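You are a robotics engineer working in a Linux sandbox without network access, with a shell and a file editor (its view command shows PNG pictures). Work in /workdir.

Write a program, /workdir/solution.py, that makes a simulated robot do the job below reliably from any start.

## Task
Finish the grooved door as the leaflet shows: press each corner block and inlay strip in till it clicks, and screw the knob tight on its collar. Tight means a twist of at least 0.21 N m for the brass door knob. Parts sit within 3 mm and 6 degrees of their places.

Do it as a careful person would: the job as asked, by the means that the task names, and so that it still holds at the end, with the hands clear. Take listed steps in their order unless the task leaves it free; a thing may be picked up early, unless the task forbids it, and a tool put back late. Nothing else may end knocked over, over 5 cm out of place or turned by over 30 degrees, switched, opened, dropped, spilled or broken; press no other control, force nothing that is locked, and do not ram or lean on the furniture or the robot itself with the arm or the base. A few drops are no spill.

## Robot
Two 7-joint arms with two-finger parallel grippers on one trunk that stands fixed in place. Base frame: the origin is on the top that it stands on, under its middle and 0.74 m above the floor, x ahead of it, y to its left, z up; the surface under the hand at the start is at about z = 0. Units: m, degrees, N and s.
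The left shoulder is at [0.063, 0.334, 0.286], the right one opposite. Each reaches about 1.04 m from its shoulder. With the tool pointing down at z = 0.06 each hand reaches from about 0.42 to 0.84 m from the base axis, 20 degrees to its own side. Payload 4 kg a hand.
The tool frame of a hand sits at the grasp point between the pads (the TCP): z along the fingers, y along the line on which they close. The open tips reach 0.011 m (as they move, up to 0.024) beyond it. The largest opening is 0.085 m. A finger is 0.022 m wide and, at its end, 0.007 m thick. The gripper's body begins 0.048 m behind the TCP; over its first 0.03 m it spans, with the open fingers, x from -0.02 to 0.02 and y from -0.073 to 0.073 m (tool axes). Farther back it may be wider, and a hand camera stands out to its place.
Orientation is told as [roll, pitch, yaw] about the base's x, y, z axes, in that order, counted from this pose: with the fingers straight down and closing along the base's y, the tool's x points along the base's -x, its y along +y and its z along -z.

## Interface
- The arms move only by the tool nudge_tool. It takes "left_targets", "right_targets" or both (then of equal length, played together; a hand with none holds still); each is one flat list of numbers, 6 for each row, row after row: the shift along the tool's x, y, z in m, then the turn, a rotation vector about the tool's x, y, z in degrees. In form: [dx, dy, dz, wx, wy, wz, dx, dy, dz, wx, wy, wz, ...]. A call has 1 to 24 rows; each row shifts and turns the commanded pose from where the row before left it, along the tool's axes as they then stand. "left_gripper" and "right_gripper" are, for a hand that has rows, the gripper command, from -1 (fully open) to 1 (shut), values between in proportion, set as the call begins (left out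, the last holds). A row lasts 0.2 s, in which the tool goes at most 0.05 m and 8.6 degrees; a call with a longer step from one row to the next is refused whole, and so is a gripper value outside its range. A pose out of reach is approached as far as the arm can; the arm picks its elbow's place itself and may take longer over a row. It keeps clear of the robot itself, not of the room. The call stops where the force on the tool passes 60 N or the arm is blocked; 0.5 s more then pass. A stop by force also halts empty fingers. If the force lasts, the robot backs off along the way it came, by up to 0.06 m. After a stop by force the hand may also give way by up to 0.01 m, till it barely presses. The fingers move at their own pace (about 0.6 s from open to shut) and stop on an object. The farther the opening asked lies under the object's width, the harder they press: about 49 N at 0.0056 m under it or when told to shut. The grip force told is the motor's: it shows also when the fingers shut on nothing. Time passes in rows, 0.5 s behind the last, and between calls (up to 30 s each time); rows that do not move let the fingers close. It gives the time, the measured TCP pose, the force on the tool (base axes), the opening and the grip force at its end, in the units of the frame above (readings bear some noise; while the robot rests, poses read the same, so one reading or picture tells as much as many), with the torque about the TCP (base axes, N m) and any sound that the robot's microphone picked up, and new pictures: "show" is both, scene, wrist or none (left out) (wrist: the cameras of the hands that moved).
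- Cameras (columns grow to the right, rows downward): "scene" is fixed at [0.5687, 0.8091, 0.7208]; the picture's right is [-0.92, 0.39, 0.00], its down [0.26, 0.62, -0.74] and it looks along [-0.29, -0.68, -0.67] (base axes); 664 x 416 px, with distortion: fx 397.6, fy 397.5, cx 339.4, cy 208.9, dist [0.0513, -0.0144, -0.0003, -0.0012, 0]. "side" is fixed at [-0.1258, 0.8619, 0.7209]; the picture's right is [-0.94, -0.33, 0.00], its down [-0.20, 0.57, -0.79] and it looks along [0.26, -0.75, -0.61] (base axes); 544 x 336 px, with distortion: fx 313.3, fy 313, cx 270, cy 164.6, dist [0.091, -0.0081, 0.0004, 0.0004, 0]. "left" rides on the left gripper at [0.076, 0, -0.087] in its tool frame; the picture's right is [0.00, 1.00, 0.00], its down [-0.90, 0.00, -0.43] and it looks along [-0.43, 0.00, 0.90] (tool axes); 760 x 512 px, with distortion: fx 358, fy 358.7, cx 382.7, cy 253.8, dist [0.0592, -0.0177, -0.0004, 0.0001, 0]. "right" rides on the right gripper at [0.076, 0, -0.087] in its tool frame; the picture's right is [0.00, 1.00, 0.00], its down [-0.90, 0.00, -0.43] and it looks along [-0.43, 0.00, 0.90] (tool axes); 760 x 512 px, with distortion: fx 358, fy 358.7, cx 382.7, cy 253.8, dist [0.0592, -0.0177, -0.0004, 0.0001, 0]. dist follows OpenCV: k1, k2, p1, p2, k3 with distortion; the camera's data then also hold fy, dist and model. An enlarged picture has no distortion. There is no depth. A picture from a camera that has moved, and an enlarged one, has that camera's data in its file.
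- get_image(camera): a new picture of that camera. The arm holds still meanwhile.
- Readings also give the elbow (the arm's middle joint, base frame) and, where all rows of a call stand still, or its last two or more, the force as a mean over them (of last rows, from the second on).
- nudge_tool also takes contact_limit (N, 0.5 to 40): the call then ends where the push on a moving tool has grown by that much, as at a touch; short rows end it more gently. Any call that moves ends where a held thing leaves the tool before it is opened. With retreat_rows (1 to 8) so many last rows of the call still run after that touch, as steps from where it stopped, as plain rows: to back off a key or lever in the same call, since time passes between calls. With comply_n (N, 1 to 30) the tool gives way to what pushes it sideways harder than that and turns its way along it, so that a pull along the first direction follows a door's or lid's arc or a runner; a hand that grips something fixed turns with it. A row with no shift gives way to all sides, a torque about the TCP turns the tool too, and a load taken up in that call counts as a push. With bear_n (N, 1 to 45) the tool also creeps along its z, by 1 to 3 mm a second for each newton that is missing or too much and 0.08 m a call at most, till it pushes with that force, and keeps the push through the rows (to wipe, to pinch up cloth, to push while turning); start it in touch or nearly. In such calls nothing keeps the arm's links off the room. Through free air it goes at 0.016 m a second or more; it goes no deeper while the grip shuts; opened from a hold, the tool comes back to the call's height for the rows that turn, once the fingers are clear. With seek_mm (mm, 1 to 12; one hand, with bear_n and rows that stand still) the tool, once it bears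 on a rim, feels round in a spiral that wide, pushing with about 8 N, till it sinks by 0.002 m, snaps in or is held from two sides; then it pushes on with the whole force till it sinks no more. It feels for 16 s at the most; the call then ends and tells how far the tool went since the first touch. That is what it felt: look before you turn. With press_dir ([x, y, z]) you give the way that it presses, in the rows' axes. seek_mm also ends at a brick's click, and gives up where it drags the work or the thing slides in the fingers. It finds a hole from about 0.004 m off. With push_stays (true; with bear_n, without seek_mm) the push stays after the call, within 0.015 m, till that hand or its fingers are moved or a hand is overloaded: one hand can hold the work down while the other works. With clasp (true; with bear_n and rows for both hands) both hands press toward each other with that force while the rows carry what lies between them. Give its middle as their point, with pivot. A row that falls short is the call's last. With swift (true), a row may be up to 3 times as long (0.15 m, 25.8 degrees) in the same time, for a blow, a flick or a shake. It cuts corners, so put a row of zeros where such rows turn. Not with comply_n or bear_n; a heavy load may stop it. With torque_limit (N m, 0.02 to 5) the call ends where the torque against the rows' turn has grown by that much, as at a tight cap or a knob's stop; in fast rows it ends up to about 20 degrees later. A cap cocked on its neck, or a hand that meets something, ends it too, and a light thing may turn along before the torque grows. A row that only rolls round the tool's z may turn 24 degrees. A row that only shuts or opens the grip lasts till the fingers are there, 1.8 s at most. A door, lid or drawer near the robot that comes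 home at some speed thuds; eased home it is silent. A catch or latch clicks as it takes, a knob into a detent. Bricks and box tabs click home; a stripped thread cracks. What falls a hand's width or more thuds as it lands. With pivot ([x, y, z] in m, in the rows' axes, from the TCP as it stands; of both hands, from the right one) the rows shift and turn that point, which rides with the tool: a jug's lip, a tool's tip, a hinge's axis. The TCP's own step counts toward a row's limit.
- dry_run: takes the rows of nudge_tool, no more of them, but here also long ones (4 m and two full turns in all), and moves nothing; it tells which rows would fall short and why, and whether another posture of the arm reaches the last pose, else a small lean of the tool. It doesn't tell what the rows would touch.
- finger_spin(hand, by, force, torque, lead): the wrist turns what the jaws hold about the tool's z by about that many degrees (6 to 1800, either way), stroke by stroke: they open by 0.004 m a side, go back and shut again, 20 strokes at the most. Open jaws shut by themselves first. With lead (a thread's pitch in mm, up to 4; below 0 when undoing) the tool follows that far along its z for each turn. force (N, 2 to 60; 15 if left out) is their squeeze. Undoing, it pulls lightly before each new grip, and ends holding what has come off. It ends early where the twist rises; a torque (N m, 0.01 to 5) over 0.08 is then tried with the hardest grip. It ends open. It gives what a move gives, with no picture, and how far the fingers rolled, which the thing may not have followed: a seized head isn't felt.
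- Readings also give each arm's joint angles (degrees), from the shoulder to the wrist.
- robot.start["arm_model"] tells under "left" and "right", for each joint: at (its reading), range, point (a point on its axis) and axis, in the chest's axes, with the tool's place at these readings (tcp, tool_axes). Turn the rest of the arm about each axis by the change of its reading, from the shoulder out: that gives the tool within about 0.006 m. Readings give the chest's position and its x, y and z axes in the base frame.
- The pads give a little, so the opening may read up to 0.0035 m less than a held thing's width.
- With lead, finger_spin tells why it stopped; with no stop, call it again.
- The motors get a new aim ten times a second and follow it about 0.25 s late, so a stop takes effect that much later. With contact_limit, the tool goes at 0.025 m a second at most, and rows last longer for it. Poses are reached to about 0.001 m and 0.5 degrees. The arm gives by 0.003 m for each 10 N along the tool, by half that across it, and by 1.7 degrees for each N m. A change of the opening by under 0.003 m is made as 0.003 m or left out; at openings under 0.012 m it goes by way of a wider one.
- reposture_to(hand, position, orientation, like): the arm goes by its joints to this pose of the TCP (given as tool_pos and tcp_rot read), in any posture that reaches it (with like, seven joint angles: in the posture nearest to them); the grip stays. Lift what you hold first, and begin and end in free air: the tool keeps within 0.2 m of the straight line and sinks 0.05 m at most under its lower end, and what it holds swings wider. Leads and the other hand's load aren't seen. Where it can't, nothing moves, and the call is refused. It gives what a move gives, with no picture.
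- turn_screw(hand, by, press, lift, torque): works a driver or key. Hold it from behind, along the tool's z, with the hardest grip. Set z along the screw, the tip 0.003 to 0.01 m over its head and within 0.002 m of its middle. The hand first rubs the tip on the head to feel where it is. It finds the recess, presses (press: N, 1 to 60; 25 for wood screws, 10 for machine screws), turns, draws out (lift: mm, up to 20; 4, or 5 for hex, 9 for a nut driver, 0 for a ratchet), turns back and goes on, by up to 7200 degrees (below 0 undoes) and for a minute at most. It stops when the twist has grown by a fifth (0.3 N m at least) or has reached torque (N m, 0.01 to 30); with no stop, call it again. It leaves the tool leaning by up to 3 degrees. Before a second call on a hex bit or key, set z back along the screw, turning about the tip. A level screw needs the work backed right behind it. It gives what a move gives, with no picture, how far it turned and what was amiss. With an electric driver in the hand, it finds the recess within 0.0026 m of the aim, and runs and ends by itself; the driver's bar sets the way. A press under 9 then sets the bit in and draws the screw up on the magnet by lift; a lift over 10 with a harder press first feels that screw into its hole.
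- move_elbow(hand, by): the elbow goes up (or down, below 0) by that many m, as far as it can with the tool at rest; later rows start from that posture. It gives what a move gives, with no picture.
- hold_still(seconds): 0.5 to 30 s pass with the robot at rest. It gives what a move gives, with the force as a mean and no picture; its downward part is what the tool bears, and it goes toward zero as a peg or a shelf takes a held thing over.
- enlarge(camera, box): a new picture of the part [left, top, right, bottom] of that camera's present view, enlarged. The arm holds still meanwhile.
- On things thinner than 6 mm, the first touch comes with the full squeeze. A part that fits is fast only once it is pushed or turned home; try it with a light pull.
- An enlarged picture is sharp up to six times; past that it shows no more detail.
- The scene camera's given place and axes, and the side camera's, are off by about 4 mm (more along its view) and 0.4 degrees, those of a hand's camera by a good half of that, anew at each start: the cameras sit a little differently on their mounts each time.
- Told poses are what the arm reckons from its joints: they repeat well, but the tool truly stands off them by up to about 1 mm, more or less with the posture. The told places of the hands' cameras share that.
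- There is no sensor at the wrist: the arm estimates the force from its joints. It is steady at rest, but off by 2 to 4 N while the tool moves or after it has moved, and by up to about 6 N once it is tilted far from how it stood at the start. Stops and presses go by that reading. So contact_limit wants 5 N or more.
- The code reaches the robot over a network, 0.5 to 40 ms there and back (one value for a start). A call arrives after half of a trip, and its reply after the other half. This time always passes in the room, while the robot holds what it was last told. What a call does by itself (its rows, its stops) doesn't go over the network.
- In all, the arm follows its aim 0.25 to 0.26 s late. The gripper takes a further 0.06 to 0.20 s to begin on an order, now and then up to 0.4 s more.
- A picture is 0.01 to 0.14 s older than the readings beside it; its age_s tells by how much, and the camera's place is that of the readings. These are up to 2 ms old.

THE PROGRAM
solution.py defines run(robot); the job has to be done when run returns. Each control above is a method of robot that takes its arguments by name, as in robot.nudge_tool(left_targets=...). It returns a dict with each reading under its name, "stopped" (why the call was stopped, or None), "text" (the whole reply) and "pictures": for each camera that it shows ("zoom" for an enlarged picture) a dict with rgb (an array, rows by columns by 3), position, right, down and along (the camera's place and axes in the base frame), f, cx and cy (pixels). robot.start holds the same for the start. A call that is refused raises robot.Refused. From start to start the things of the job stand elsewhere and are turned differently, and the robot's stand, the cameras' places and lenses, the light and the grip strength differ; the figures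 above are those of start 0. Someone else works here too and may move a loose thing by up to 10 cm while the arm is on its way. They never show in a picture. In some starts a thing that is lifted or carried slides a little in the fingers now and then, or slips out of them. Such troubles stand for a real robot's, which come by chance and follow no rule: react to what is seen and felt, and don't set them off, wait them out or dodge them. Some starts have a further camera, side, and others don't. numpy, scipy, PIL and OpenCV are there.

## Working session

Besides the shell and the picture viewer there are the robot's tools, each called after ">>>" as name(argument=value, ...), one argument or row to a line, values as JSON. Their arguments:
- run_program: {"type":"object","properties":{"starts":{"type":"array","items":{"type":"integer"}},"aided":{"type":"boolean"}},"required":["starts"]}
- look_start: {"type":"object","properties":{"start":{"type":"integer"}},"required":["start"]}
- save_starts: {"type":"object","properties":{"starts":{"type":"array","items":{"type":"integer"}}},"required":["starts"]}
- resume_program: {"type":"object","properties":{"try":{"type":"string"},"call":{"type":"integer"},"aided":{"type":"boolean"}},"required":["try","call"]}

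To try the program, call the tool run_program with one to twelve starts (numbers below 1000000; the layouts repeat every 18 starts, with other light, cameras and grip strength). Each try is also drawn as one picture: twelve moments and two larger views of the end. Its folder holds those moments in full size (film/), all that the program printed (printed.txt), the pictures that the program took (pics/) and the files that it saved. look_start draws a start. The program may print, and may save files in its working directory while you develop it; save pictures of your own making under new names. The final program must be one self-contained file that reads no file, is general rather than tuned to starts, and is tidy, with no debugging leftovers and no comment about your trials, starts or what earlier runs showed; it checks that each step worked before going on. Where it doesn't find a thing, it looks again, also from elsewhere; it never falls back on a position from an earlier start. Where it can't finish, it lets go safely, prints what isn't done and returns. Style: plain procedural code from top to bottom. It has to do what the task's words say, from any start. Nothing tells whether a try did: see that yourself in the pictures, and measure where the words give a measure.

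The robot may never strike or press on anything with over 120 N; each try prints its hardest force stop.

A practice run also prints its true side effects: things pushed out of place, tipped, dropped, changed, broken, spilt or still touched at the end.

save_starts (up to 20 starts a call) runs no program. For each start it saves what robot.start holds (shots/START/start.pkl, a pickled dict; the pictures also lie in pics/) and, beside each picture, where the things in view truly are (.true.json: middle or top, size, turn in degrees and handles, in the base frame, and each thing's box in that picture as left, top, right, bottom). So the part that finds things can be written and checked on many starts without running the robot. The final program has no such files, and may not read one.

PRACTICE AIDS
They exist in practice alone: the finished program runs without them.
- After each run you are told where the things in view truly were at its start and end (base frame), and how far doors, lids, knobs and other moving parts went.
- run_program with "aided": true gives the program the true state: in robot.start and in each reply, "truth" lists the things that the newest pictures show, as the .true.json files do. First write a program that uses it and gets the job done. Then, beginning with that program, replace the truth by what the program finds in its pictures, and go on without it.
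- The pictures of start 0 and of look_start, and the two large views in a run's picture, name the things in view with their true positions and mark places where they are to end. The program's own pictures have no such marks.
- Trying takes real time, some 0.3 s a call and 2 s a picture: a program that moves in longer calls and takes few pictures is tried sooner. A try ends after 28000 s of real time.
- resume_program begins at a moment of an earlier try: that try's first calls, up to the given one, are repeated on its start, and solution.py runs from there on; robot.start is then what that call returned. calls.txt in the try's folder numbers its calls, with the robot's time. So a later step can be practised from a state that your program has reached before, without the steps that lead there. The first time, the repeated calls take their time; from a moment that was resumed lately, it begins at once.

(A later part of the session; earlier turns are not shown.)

```bash
cd /workdir; wc -l dev/src/*
```

```text
   27 dev/src/00_head.py
  119 dev/src/10_geometry.py
   80 dev/src/20_things.py
  275 dev/src/30_arms.py
  186 dev/src/40_motion.py
  189 dev/src/50_vision.py
  167 dev/src/52_finding.py
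  214 dev/src/55_looking.py
  356 dev/src/60_grasping.py
  132 dev/src/70_seating.py
   74 dev/src/80_knob.py
  101 dev/src/90_run.py
 1920 total
```

```bash
cd /workdir; cat dev/src/00_head.py dev/src/10_geometry.py dev/src/20_things.py dev/src/30_arms.py
```

```text
"""Finish the grooved door: corner blocks, inlay strips, collar and knob, in the leaflet's order.

Lengths are in metres, angles in degrees and forces in newtons. A pose is a 4x4 matrix in the base frame.
A part's own frame has its origin in the middle of its underside, z up through its head and x along its length.
"""
from itertools import combinations, product
from types import SimpleNamespace

import cv2
import numpy as np
from numpy.linalg import inv, norm
from scipy.spatial import ConvexHull
from scipy.spatial.distance import cdist
from scipy.spatial.transform import Rotation

HANDS = ("left", "right")
OTHER = {"left": "right", "right": "left"}
X, Y, Z = np.eye(3)

# What the robot knows at the moment; run() fills it.
S = SimpleNamespace()


class Trouble(Exception):
    """A step did not work out; the caller looks again and tries anew."""


# ---------------------------------------------------------------- geometry

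def shift(x=0.0, y=0.0, z=0.0):
    pose = np.eye(4)
    pose[:3, 3] = x, y, z
    return pose


def turn(axis, degrees):
    pose = np.eye(4)
    pose[:3, :3] = Rotation.from_rotvec(np.asarray(axis) * degrees, degrees=True).as_matrix()
    return pose


def twist(step):
    """The pose that a shift and a rotation vector lead to."""
    return shift(*step[:3]) @ turn(np.asarray(step[3:]), 1.0)


def step_between(start, end):
    """The shift and rotation vector from one pose to another, in the axes of the first."""
    change = inv(start) @ end
    return np.r_[change[:3, 3], Rotation.from_matrix(change[:3, :3]).as_rotvec(degrees=True)]


def place(pose, points):
    return np.asarray(points) @ pose[:3, :3].T + pose[:3, 3]


def lean(axis):
    """Angle between a direction and straight up."""
    return np.degrees(np.arccos(np.clip(axis[2], -1, 1)))


def heading(axis):
    return np.degrees(np.arctan2(axis[1], axis[0]))


def stack(*levels):
    """Corners of a solid given as rectangles (z, half length, half width)."""
    return np.array([(sx * hx, sy * hy, z) for z, hx, hy in levels for sx in (-1, 1) for sy in (-1, 1)])


def lathe(*levels, sides=24):
    """Corners of a solid given as circles (z, radius)."""
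    angles = np.arange(sides) * 2 * np.pi / sides
    return np.array([(r * np.cos(a), r * np.sin(a), z) for z, r in levels for a in angles])


def box(xs, ys, zs):
    return np.array(list(product(xs, ys, zs)), float)


def solid(corners):
    """The bounding planes of a convex solid, as rows (outward normal, offset)."""
    planes = ConvexHull(corners).equations
    repeated = np.triu(np.abs(planes[:, None] - planes).max(2) < 1e-6, 1).any(0)
    return planes[~repeated]


def moved(pose, solids):
    return [planes @ inv(pose) for planes in solids]


def distance_to(solids, points):
    """Distance from each point to the nearest solid, never too large, and below zero inside."""
    nearest = np.full(points.shape[:-1], np.inf)
    for planes in solids:
        nearest = np.minimum(nearest, (points @ planes[:, :3].T + planes[:, 3]).max(-1))
    return nearest


def hidden(solids, points, eye, margin=0.0):
    """Which points a solid, grown by the margin, hides from the eye."""
    result = np.zeros(len(points), bool)
    for planes in solids:
        at_point = points @ planes[:, :3].T + planes[:, 3] - margin
        at_eye = planes[:, :3] @ eye + planes[:, 3] - margin
        crossing = at_point / (at_point - at_eye + 1e-12)
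        enters = np.where(at_point > 0, np.where(at_eye > 0, 2.0, crossing), 0.0).max(1)
        leaves = np.where((at_point <= 0) & (at_eye > 0), crossing, 1.0).min(1)
        result |= enters < leaves
    return result


def make_shape(*pieces, lines=(), spacing=0.0015, most=12):
    """A thing made of convex pieces and of lines on upward faces, with sample points along its edges."""
    solids = [solid(corners) for corners in pieces]
    edges = [(np.array(a, float), np.array(b, float), Z, Z) for a, b in lines]
    for corners, planes in zip(pieces, solids):
        touching = np.abs(corners @ planes[:, :3].T + planes[:, 3]) < 1e-7
        for i, j in combinations(range(len(planes)), 2):
            ends = corners[touching[:, i] & touching[:, j]]
            if len(ends) == 2:
                edges.append((ends[0], ends[1], planes[i, :3], planes[j, :3]))
    samples = []
    for a, b, face, next_face in edges:
        count = int(np.clip(norm(b - a) / spacing, 1, most))
        if 0.9 < face @ next_face < 0.9999:
            count = min(count, 3)
        samples += [(a + (b - a) * (k + 0.5) / count, (b - a) / norm(b - a), face, next_face) for k in range(count)]
    points, tangents, faces, next_faces = np.array(samples).transpose(1, 0, 2)
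    bend = (faces * next_faces).sum(1)
    corners = np.vstack(pieces) if pieces else points
    return SimpleNamespace(pieces=pieces, solids=solids, points=points, tangents=tangents, faces=faces,
                           next_faces=next_faces, smooth=(bend > 0.9) & (bend < 0.9999), corners=corners,
                           middle=(corners.min(0) + corners.max(0)) / 2)


def rectangle(x, y, z, hx, hy):
    corners = [(x - hx, y - hy, z), (x + hx, y - hy, z), (x + hx, y + hy, z), (x - hx, y + hy, z)]
    return list(zip(corners, corners[1:] + corners[:1]))


def circle(z, radius):
    corners = lathe((z, radius), sides=12)
    return list(zip(corners, np.roll(corners, 1, 0)))


# ---------------------------------------------------------------- the things of the job

TENON = 0.006
HEAD_TOP = 0.016
DOOR_TOP = 0.018
BOARD_TOP = 0.012
STUD_TOP = 0.036
STRIP_LENGTH = {"long strip": 0.215, "short strip": 0.111, "brass strip": 0.150}


def inlay_shape(hx, hy, tenon_x, tenon_y):
    """A chamfered head on a chamfered tenon or tongue."""
    head = stack((TENON, hx, hy), (0.014, hx, hy), (HEAD_TOP, hx - 0.002, hy - 0.002))
    tenon = stack((0, tenon_x - 0.0015, tenon_y - 0.0015), (0.0015, tenon_x, tenon_y), (TENON, tenon_x, tenon_y))
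    return make_shape(head, tenon)


SHAPES = {kind: inlay_shape(length / 2, 0.006, length / 2 - 0.002, 0.0025) for kind, length in STRIP_LENGTH.items()}
SHAPES["block"] = inlay_shape(0.012, 0.012, 0.005, 0.005)
SHAPES["collar"] = make_shape(lathe((0, 0.017), (0.008, 0.017)), lines=circle(0.008, 0.0034))
SHAPES["knob"] = make_shape(lathe((0.016, 0.015), (0.026, 0.015), (0.030, 0.011)), lathe((0, 0.008), (0.016, 0.008)))

# Where the parts belong, in the leaflet's order, in the door's frame (on the table under its middle, stud towards -y).
SEATS = ([("block", shift(x, y, DOOR_TOP - TENON)) for y in (-0.12, 0.12) for x in (0.068, -0.068)]
         + [("long strip", shift(x, 0, DOOR_TOP - TENON) @ turn(Z, 90)) for x in (0.068, -0.068)]
         + [("short strip", shift(0, y, DOOR_TOP - TENON)) for y in (-0.12, 0.12)]
         + [("brass strip", shift(0, 0, DOOR_TOP - TENON) @ turn(Z, 90)),
            ("collar", shift(0, -0.16, DOOR_TOP)), ("knob", shift(0, -0.16, DOOR_TOP + 0.008))])

DOOR_LINES = sum([rectangle(0, 0, DOOR_TOP, 0.108, 0.19), rectangle(0, 0, DOOR_TOP, 0.0027, 0.0732)]
                 + [rectangle(x, y, DOOR_TOP, 0.0052, 0.0052) for x in (-0.068, 0.068) for y in (-0.12, 0.12)]
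                 + [rectangle(x, 0, DOOR_TOP, 0.0027, 0.1057) for x in (-0.068, 0.068)]
                 + [rectangle(0, y, DOOR_TOP, 0.0537, 0.0027) for y in (-0.12, 0.12)], [])
DOOR = make_shape(lines=DOOR_LINES, spacing=0.003, most=30)
DOOR_SLAB = solid(stack((0, 0.108, 0.19), (DOOR_TOP, 0.108, 0.19)))
CLEATS = [solid(stack((0, 0.124, 0.058), (0.014, 0.124, 0.058))), solid(stack((0, 0.041, 0.206), (0.014, 0.041, 0.206)))]
STUD = solid(lathe((DOOR_TOP, 0.0033), (STUD_TOP, 0.0033), sides=8) + [0, -0.16, 0])
TABLE_X, TABLE_Y = (-0.38, 0.42), (-0.625, 0.625)
TABLE_TOP = np.array([[0, 0, 1.0, 0]])
WALLS = [np.array([[-1.0, 0, 0, TABLE_X[1] + 0.01]]), np.array([[0, 1.0, 0, -TABLE_Y[0] + 0.01]])]

BOARDS = {"short board": make_shape(stack((0, 0.1275, 0.0525), (BOARD_TOP, 0.1275, 0.0525)), spacing=0.005, most=30),
          "long board": make_shape(stack((0, 0.115, 0.065), (BOARD_TOP, 0.115, 0.065)), spacing=0.005, most=30)}

# The leaflet leans back from its lower edge; its frame lies under the middle of that edge.
LEAFLET_FACE = np.array([(0, -0.21, 0.003), (0, 0.21, 0.003), (0.151, 0.21, 0.265), (0.151, -0.21, 0.265)])
LEAFLET = make_shape(lines=list(zip(LEAFLET_FACE, np.roll(LEAFLET_FACE, 1, 0))), spacing=0.005, most=40)
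LEAFLET_SIDES = make_shape(lines=[LEAFLET_FACE[1:3], LEAFLET_FACE[::3]], spacing=0.005, most=40)
LEAFLET_BODY = solid(np.vstack([LEAFLET_FACE, LEAFLET_FACE[2:] + [0.008, 0, 0], box((0, 0.195), (-0.21, 0.21), [0])]))
LEAFLET_ZONE = solid(np.vstack([LEAFLET_FACE * [1, 1.8, 1], box((0, 0.4), (-0.38, 0.38), [0])]) + [0.12, 0, 0])

# The camera mast between the arms, in the base frame.
MAST = [solid(lathe((0, 0.053), (0.085, 0.053), sides=12)),
        solid(box((-0.12, 0.079), (-0.028, 0.028), (0.075, 0.105))),
        solid(np.vstack([lathe((0.1, 0.022), sides=8), lathe((0.74, 0.028), sides=8) + [-0.165, 0, 0]])),
        solid(box((-0.2, -0.03), (-0.06, 0.06), (0.72, 0.95)))]

PAD_HALF_WIDTH = 0.011
PAD_LENGTH = 0.0375
WIDEST = 0.0852
CAMERA_MOUNT = shift(0.076, 0, -0.087) @ turn(Y, -25.5) @ turn(Z, 90)


def tip_depth(opening):
    """How far the finger tips reach beyond the TCP."""
    return np.sqrt(0.0575 ** 2 - (opening / 2 - 0.0055) ** 2) - 0.033


def finger_pieces(opening):
    """Corners of both fingers' pads, then of their backs and links, and of the palm, in the tool frame."""
    a, tip = opening / 2, tip_depth(opening)
    pad = box((-PAD_HALF_WIDTH, PAD_HALF_WIDTH), (a, a + 0.007), (tip - PAD_LENGTH, tip))
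    back = [(0.009, a + 0.007, tip - 0.004), (0.009, a + 0.013, tip - 0.009), (0.009, a + 0.016, tip - 0.04),
            (0.009, a + 0.007, tip - 0.04)]
    link = [(0.0135, a, tip - 0.039), (0.0135, a + 0.028, tip - 0.036), (0.0135, a + 0.035, tip - 0.045),
            (0.02, a, tip - 0.062), (0.02, 0.065 + a / 4, -0.064), (0.02, 0.005, -0.09), (0.02, 0.05 + a / 2, -0.095)]
    finger = [pad] + [np.vstack([piece, np.array(piece) * [-1, 1, 1]]) for piece in (back, link)]
    return [piece * [1, side, 1] for piece in finger for side in (1, -1)] + [box((-0.02, 0.02), (-0.04, 0.04), (-0.1, -0.046))]


# ---------------------------------------------------------------- the arms: reach and clearance

DOWN = turn(Y, 180)
SWIVELS = np.arange(-75, 76, 15.0)
TRAVEL_FLOOR = TABLE_TOP - [0, 0, 0, 0.04]
NO_SPHERES = np.zeros((0, 4))

# Spheres round the links, as (joint, next joint, share of the way, radius), and round the hand, as (x, y, z, radius).
LINK_SPHERES = np.array([(0, 1, s, 0.05) for s in (-1.0, -0.6, -0.2, 0.2, 0.6, 1.0)]
                        + [(1, 3, s, 0.052) for s in np.linspace(0.12, 1, 8)]
                        + [(3, 5, s, 0.047) for s in np.linspace(0.17, 1, 6)]
                        + [(5, 6, s, 0.044) for s in (0.25, 0.5, 0.75, 1.0)])
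TRUNK_SPHERES = 12
HAND_SPHERES = np.array([(0, 0, -0.118, 0.042), (0.083, 0, -0.097, 0.025), (-0.04, 0, -0.1, 0.028),
                         (0.058, -0.025, -0.151, 0.028), (0.058, 0.025, -0.151, 0.028),
                         (0, -0.047, -0.07, 0.028), (0, 0, -0.072, 0.029), (0, 0.047, -0.07, 0.028)])


def read_arm(start, hand):
    """The arm with all joints at zero, where it stands straight up and its axes are z and y in turn."""
    model = start["arm_model"][hand]
    points = np.array(model["point"] + [model["tcp"]]) + start["chest position"]
    axes = np.vstack([model["axis"], model["tool_axes"]])
    for joint, angle in enumerate(model["at"]):
        back = turn(axes[joint] / norm(axes[joint]), -angle)
        points[joint + 1:] = place(back, points[joint + 1:] - points[joint]) + points[joint]
        axes[joint + 1:] = place(back, axes[joint + 1:])
    limits = np.array(model["range"], float) + np.outer([5, 5, 5, 2, 5, 4, 8], [1, -1])
    limits[0], limits[[3, 5], 0] = (-145, 145), (14, 12)
    return SimpleNamespace(points=points, signs=np.round(axes[:7].sum(1)), tool=np.round(axes[7:].T), limits=limits)


def spin(axis, radians):
    return Rotation.from_rotvec(np.outer(np.nan_to_num(radians), axis)).as_matrix()


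def forward(hand, joints):
    """The joints' places and the tool's pose for each row of joint angles."""
    arm = S.arms[hand]
    angles = np.radians(np.atleast_2d(joints)) * arm.signs
    points, axes = [np.tile(arm.points[0], (len(angles), 1))], np.eye(3)
    for joint in range(7):
        axes = axes @ spin(Y if joint % 2 else Z, angles[:, joint])
        points.append(points[-1] + axes @ (arm.points[joint + 1] - arm.points[joint]))
    tools = np.tile(np.eye(4), (len(angles), 1, 1))
    tools[:, :3, :3], tools[:, :3, 3] = axes @ arm.tool, points[-1]
    return np.stack(points, 1), tools


def inverse(hand, pose):
    """Joint angles with the elbow up for each swivel of the third joint; NaN where that is out of reach."""
    arm = S.arms[hand]
    points = arm.points
    upper, fore, wrist_to_tool = np.diff(points[[1, 3, 5, 7], 2])
    out, back = np.diff(points[[0, 2, 5], 1])
    wrist = pose[:3, 3] - wrist_to_tool * pose[:3, 2] - [*points[0, :2], points[1, 2]]
    a3 = np.radians(SWIVELS) * arm.signs[2]
    cosine, sine = 2 * upper * fore, 2 * out * fore * np.sin(a3)
    rest = wrist @ wrist - out ** 2 - back ** 2 - upper ** 2 - fore ** 2 - 2 * out * back * np.cos(a3)
    with np.errstate(invalid="ignore"):
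        a4 = np.arctan2(sine, cosine) + np.arccos(rest / np.hypot(cosine, sine))
        ahead = fore * np.sin(a4) * np.cos(a3) - back * np.sin(a3)
        aside = out + fore * np.sin(a4) * np.sin(a3) + back * np.cos(a3)
        radial = np.sqrt(wrist[0] ** 2 + wrist[1] ** 2 - aside ** 2)
    a2 = np.arctan2(radial, wrist[2]) - np.arctan2(ahead, upper + fore * np.cos(a4))
    a1 = np.arctan2(wrist[1], wrist[0]) - np.arctan2(aside, radial)
    left = (spin(Z, a1) @ spin(Y, a2) @ spin(Z, a3) @ spin(Y, a4)).transpose(0, 2, 1) @ pose[:3, :3] @ arm.tool.T
    a5, a7 = np.arctan2(left[:, 1, 2], left[:, 0, 2]), np.arctan2(left[:, 2, 1], -left[:, 2, 0])
    a6 = np.arccos(np.clip(left[:, 2, 2], -1, 1))
    joints = (np.degrees(np.stack([a1, a2, a3, a4, a5, a6, a7], 1)) * arm.signs + 180) % 360 - 180
    joints[~((joints >= arm.limits[:, 0]) & (joints <= arm.limits[:, 1])).all(1)] = np.nan
    return joints


def follow(hand, joints, poses):
    """The postures that the arm takes when its tool is led through close poses: it turns its joints as little as it can."""
    postures = []
    for pose in poses:
        for share in (0.5, 1.0):
            tools = forward(hand, joints + np.eye(8, 7, -1) * 0.01)[1]
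            changes = inv(tools[0]) @ tools[1:]
            jacobian = np.c_[changes[:, :3, 3], np.degrees(changes[:, [2, 0, 1], [1, 2, 0]])].T / 0.01
            joints = joints + share * np.linalg.pinv(jacobian) @ step_between(tools[0], pose)
        postures.append(joints)
    return np.array(postures)


def poses_through(start, poses, stride=0.048):
    """Poses a row apart that lead from the start through the given ones in straight lines."""
    result = []
    for pose in poses:
        step = step_between(start, pose)
        count = max(1, int(np.ceil(max(norm(step[:3]) / stride, norm(step[3:]) / 8.4))))
        result += [start @ twist(step * (k + 1) / count) for k in range(count)]
        start = pose
    return result


def spheres(hand, joints, extra=NO_SPHERES):
    """Centres and radii of the spheres round an arm, its hand, and extra spheres in the tool frame."""
    points, tools = forward(hand, joints)
    first, second = LINK_SPHERES[:, :2].astype(int).T
    links = points[:, first] + (points[:, second] - points[:, first]) * LINK_SPHERES[:, 2:3]
    local = np.vstack([HAND_SPHERES, extra])
    carried = local[:, :3] @ tools[:, :3, :3].transpose(0, 2, 1) + tools[:, None, :3, 3]
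    return np.concatenate([links, carried], 1), np.r_[LINK_SPHERES[:, 3], local[:, 3]]


def finger_spheres(opening, load=None):
    """Spheres round the fingers and the part that they hold."""
    a, tip = opening / 2, tip_depth(opening)
    result = [(0, side * (a + out), tip - back, radius) for side in (-1, 1)
              for out, back, radius in ((0.004, 0.008, 0.014), (0.006, 0.027, 0.015), (0.016, 0.048, 0.022))]
    if load:
        half = STRIP_LENGTH.get(load.kind, 0) / 2
        along = SHAPES[load.kind].middle + np.outer(np.linspace(-half, half, 1 + int(half / 0.011)), X)
        result += [(*point, 0.011 if half else 0.02) for point in place(load.grip, along)]
    return np.array(result)


def finger_points(opening):
    """Points on the fingers' outsides, in the tool frame, for close work."""
    profile = [(0, 0), (0, 0.004), (0, 0.009), (0, 0.015), (0.0035, 0), (0.0068, 0), (0.0075, 0.004), (0.0125, 0.009),
               (0.0135, 0.015), (0.0145, 0.023), (0.016, 0.033), (0.028, 0.036), (0.035, 0.045)]
    return np.array([(x * (PAD_HALF_WIDTH if out < 0.008 or back > 0.035 else 0.009), side * (opening / 2 + out),
                      tip_depth(opening) - back) for x in np.linspace(-1, 1, 7) for out, back in profile for side in (-1, 1)])


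def tall_things():
    return MAST + S.leaflet + moved(S.door, WALLS)


def trunks():
    return [solid(lathe((0, 0.048), (0.3, 0.048), sides=12) + S.arms[hand].points[0] * [1, 1, 0]) for hand in HANDS]


def board_solids():
    return [planes for board in S.boards for planes in moved(board.pose, BOARDS[board.kind].solids)]


def seated_parts():
    return [SimpleNamespace(kind=kind, pose=S.door @ seat) for kind, seat in SEATS[:S.done]]


def solids_of(parts):
    return [planes for part in parts for planes in moved(part.pose, SHAPES[part.kind].solids)]


def things_near(point, but=None, reach=0.2):
    """The solids near a place that fingers have to keep off."""
    solids = [TABLE_TOP] + moved(S.door, [DOOR_SLAB, STUD] + CLEATS) + board_solids() + tall_things() + trunks()
    solids += solids_of(part for part in S.loose + seated_parts() if part is not but)
    return [planes for planes in solids if distance_to([planes], point[None])[0] < reach]


def hand_fits(tool, solids):
    """Whether the hand's body and camera keep off the solids."""
    return (distance_to(solids, place(tool, HAND_SPHERES[:, :3])) - HAND_SPHERES[:, 3]).min() > 0.005


def arm_solids(hand):
    """Rough solids round an arm and its hand, for telling what they hide from a camera."""
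    points = forward(hand, joints_of(hand))[0][0]
    ends = [points[0] * [1, 1, 0], points[1], points[3], points[5], points[7] + (points[6] - points[7]) * 0.6]
    ball = lathe((-0.055, 0.03), (-0.02, 0.06), (0.02, 0.06), (0.055, 0.03), sides=6)
    fingers = moved(tool_pose(hand), [solid(piece) for piece in finger_pieces(opening_of(hand))])
    return [solid(np.vstack([a + ball, b + ball])) for a, b in zip(ends, ends[1:])] + fingers


def clearance(hand, joints, extra=NO_SPHERES, floor=TABLE_TOP, beside=None):
    """For each row of joint angles, the least gap between the arm and tall things, the floor, itself and the other arm.

    The other arm is taken as it stands, or in the posture given as beside.
    """
    centres, radii = spheres(hand, joints, extra)
    other = OTHER[hand]
    if beside:
        theirs, their_radii = spheres(other, beside.joints, finger_spheres(0.016))
    else:
        theirs, their_radii = spheres(other, joints_of(other), finger_spheres(opening_of(other), S.load[other]))
    gaps = distance_to(tall_things() + [floor], centres[:, 6:]) - radii[6:]
    between = cdist(centres[:, 6:].reshape(-1, 3), theirs[0]) - their_radii
    outer = len(LINK_SPHERES) - 4
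    within = (norm(centres[:, outer:, None] - centres[:, None, :TRUNK_SPHERES], axis=-1)
              - radii[outer:, None] - radii[:TRUNK_SPHERES])
    return np.minimum(np.minimum(gaps, between.min(1).reshape(gaps.shape) - radii[6:]).min(1), within.min((1, 2)))


def best_posture(hand, poses, extra=NO_SPHERES, floor=TABLE_TOP, beside=None):
    """The easiest posture that carries the tool through all the poses, with its cost; None if there is none.

    The other arm is taken to be parked, or in the posture given as beside.
    """
    joints = np.array([inverse(hand, pose) for pose in poses])
    usable = (np.abs(np.diff(joints, axis=0, prepend=joints[:1])) < 90).all((0, 2))
    if not usable.any():
        return None
    joints = joints[:, usable]
    gap = clearance(hand, joints.reshape(-1, 7), extra, floor, beside or S.parking[OTHER[hand]]).reshape(len(poses), -1).min(0)
    limits = S.arms[hand].limits
    room = np.minimum(joints - limits[:, 0], limits[:, 1] - joints).min(0)
    cost = (np.maximum(0, 1 - room / [20, 20, 20, 8, 20, 15, 20]).sum(1) + (joints[0, :, 2] / 60) ** 2
            + 2 * np.maximum(0, 1 - gap / 0.03) + np.abs(joints[0] - joints_of(hand)).max(1) / 250)
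    cost[gap < 0.008] = np.inf
    best = cost.argmin()
    if np.isfinite(cost[best]):
        return SimpleNamespace(hand=hand, joints=joints[0, best], cost=cost[best], poses=poses, gap=gap[best])


def cheapest(choices):
    return min(filter(None, choices), key=lambda choice: choice.cost, default=None)


def joint_line(start, end, degrees=2.5):
    return np.linspace(start, end, 2 + int(np.abs(end - start).max() / degrees))


def off_table(points):
    """How far points lie outside the part of the table from which a fallen thing can be picked up."""
    x, y, _ = place(inv(S.door), points).T
    behind_leaflet = 0.015 - distance_to(S.leaflet, points * [1, 1, 0] + [-0.12, 0, 0.001])
    return np.max([TABLE_X[0] - x, x - TABLE_X[1], TABLE_Y[0] - y, y - TABLE_Y[1], behind_leaflet - 0.04], axis=0)


def passage_check(hand, goal):
    """A test whether postures on the way to the goal leave enough room; less will do close to a narrow start or goal."""
    extra = finger_spheres(opening_of(hand), S.load[hand])
    ends = np.array([joints_of(hand), goal])
    end_gaps = clearance(hand, ends, extra, TRAVEL_FLOOR) - 0.003
    end_places = forward(hand, ends)[0][:, -1]

    def leaves_room(postures):
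        places = forward(hand, postures)[0][:, -1]
        from_ends = norm(places[:, None] - end_places, axis=-1)
        if S.load[hand] and (off_table(places) > np.maximum(off_table(end_places).max() + 0.01, -0.04)).any():
            return False
        needed = np.minimum(0.025, (end_gaps + 0.15 * from_ends).min(1))
        return (clearance(hand, postures, extra, TRAVEL_FLOOR) >= needed).all()

    return leaves_room


def plan_route(hand, goal):
    """Postures to go through, by straight lines in the joints, that keep the arm and its load clear of everything."""
    start, leaves_room = joints_of(hand), passage_check(hand, goal)

    def is_clear(a, b):
        return leaves_room(joint_line(a, b))

    def branch_to(via, tree):
        nearest = sorted(tree[1:], key=lambda path: np.abs(path[-1] - via).sum())[:2]
        return next((path + [via] for path in tree[:1] + nearest if is_clear(path[-1], via)), None)

    if is_clear(start, goal):
        return [goal]
    trees, routes = ([[start]], [[goal]]), []
    for attempt in range(1500):
        spread = S.random.uniform(4, min(50, 10 + attempt / 8)) * np.array([1, 1, 0.2, 1, 0.5, 0.7, 1])
        tree = min(trees, key=len)
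        around = tree[S.random.integers(len(tree))][-1] if attempt % 2 else start + (goal - start) * S.random.random()
        via = np.clip(S.random.normal(around, spread), *S.arms[hand].limits.T)
        if not leaves_room(via):
            continue
        outward, inward = (branch_to(via, tree) for tree in trees)
        if outward and inward:
            routes.append(outward + inward[-2::-1])
        elif outward or inward:
            trees[inward is not None].append(outward or inward)
        if len(routes) >= 8:
            break
    if not routes:
        raise Trouble("no clear way for the %s arm" % hand)
    return min(routes, key=lambda route: np.abs(np.diff(route, axis=0)).sum())[1:]
```

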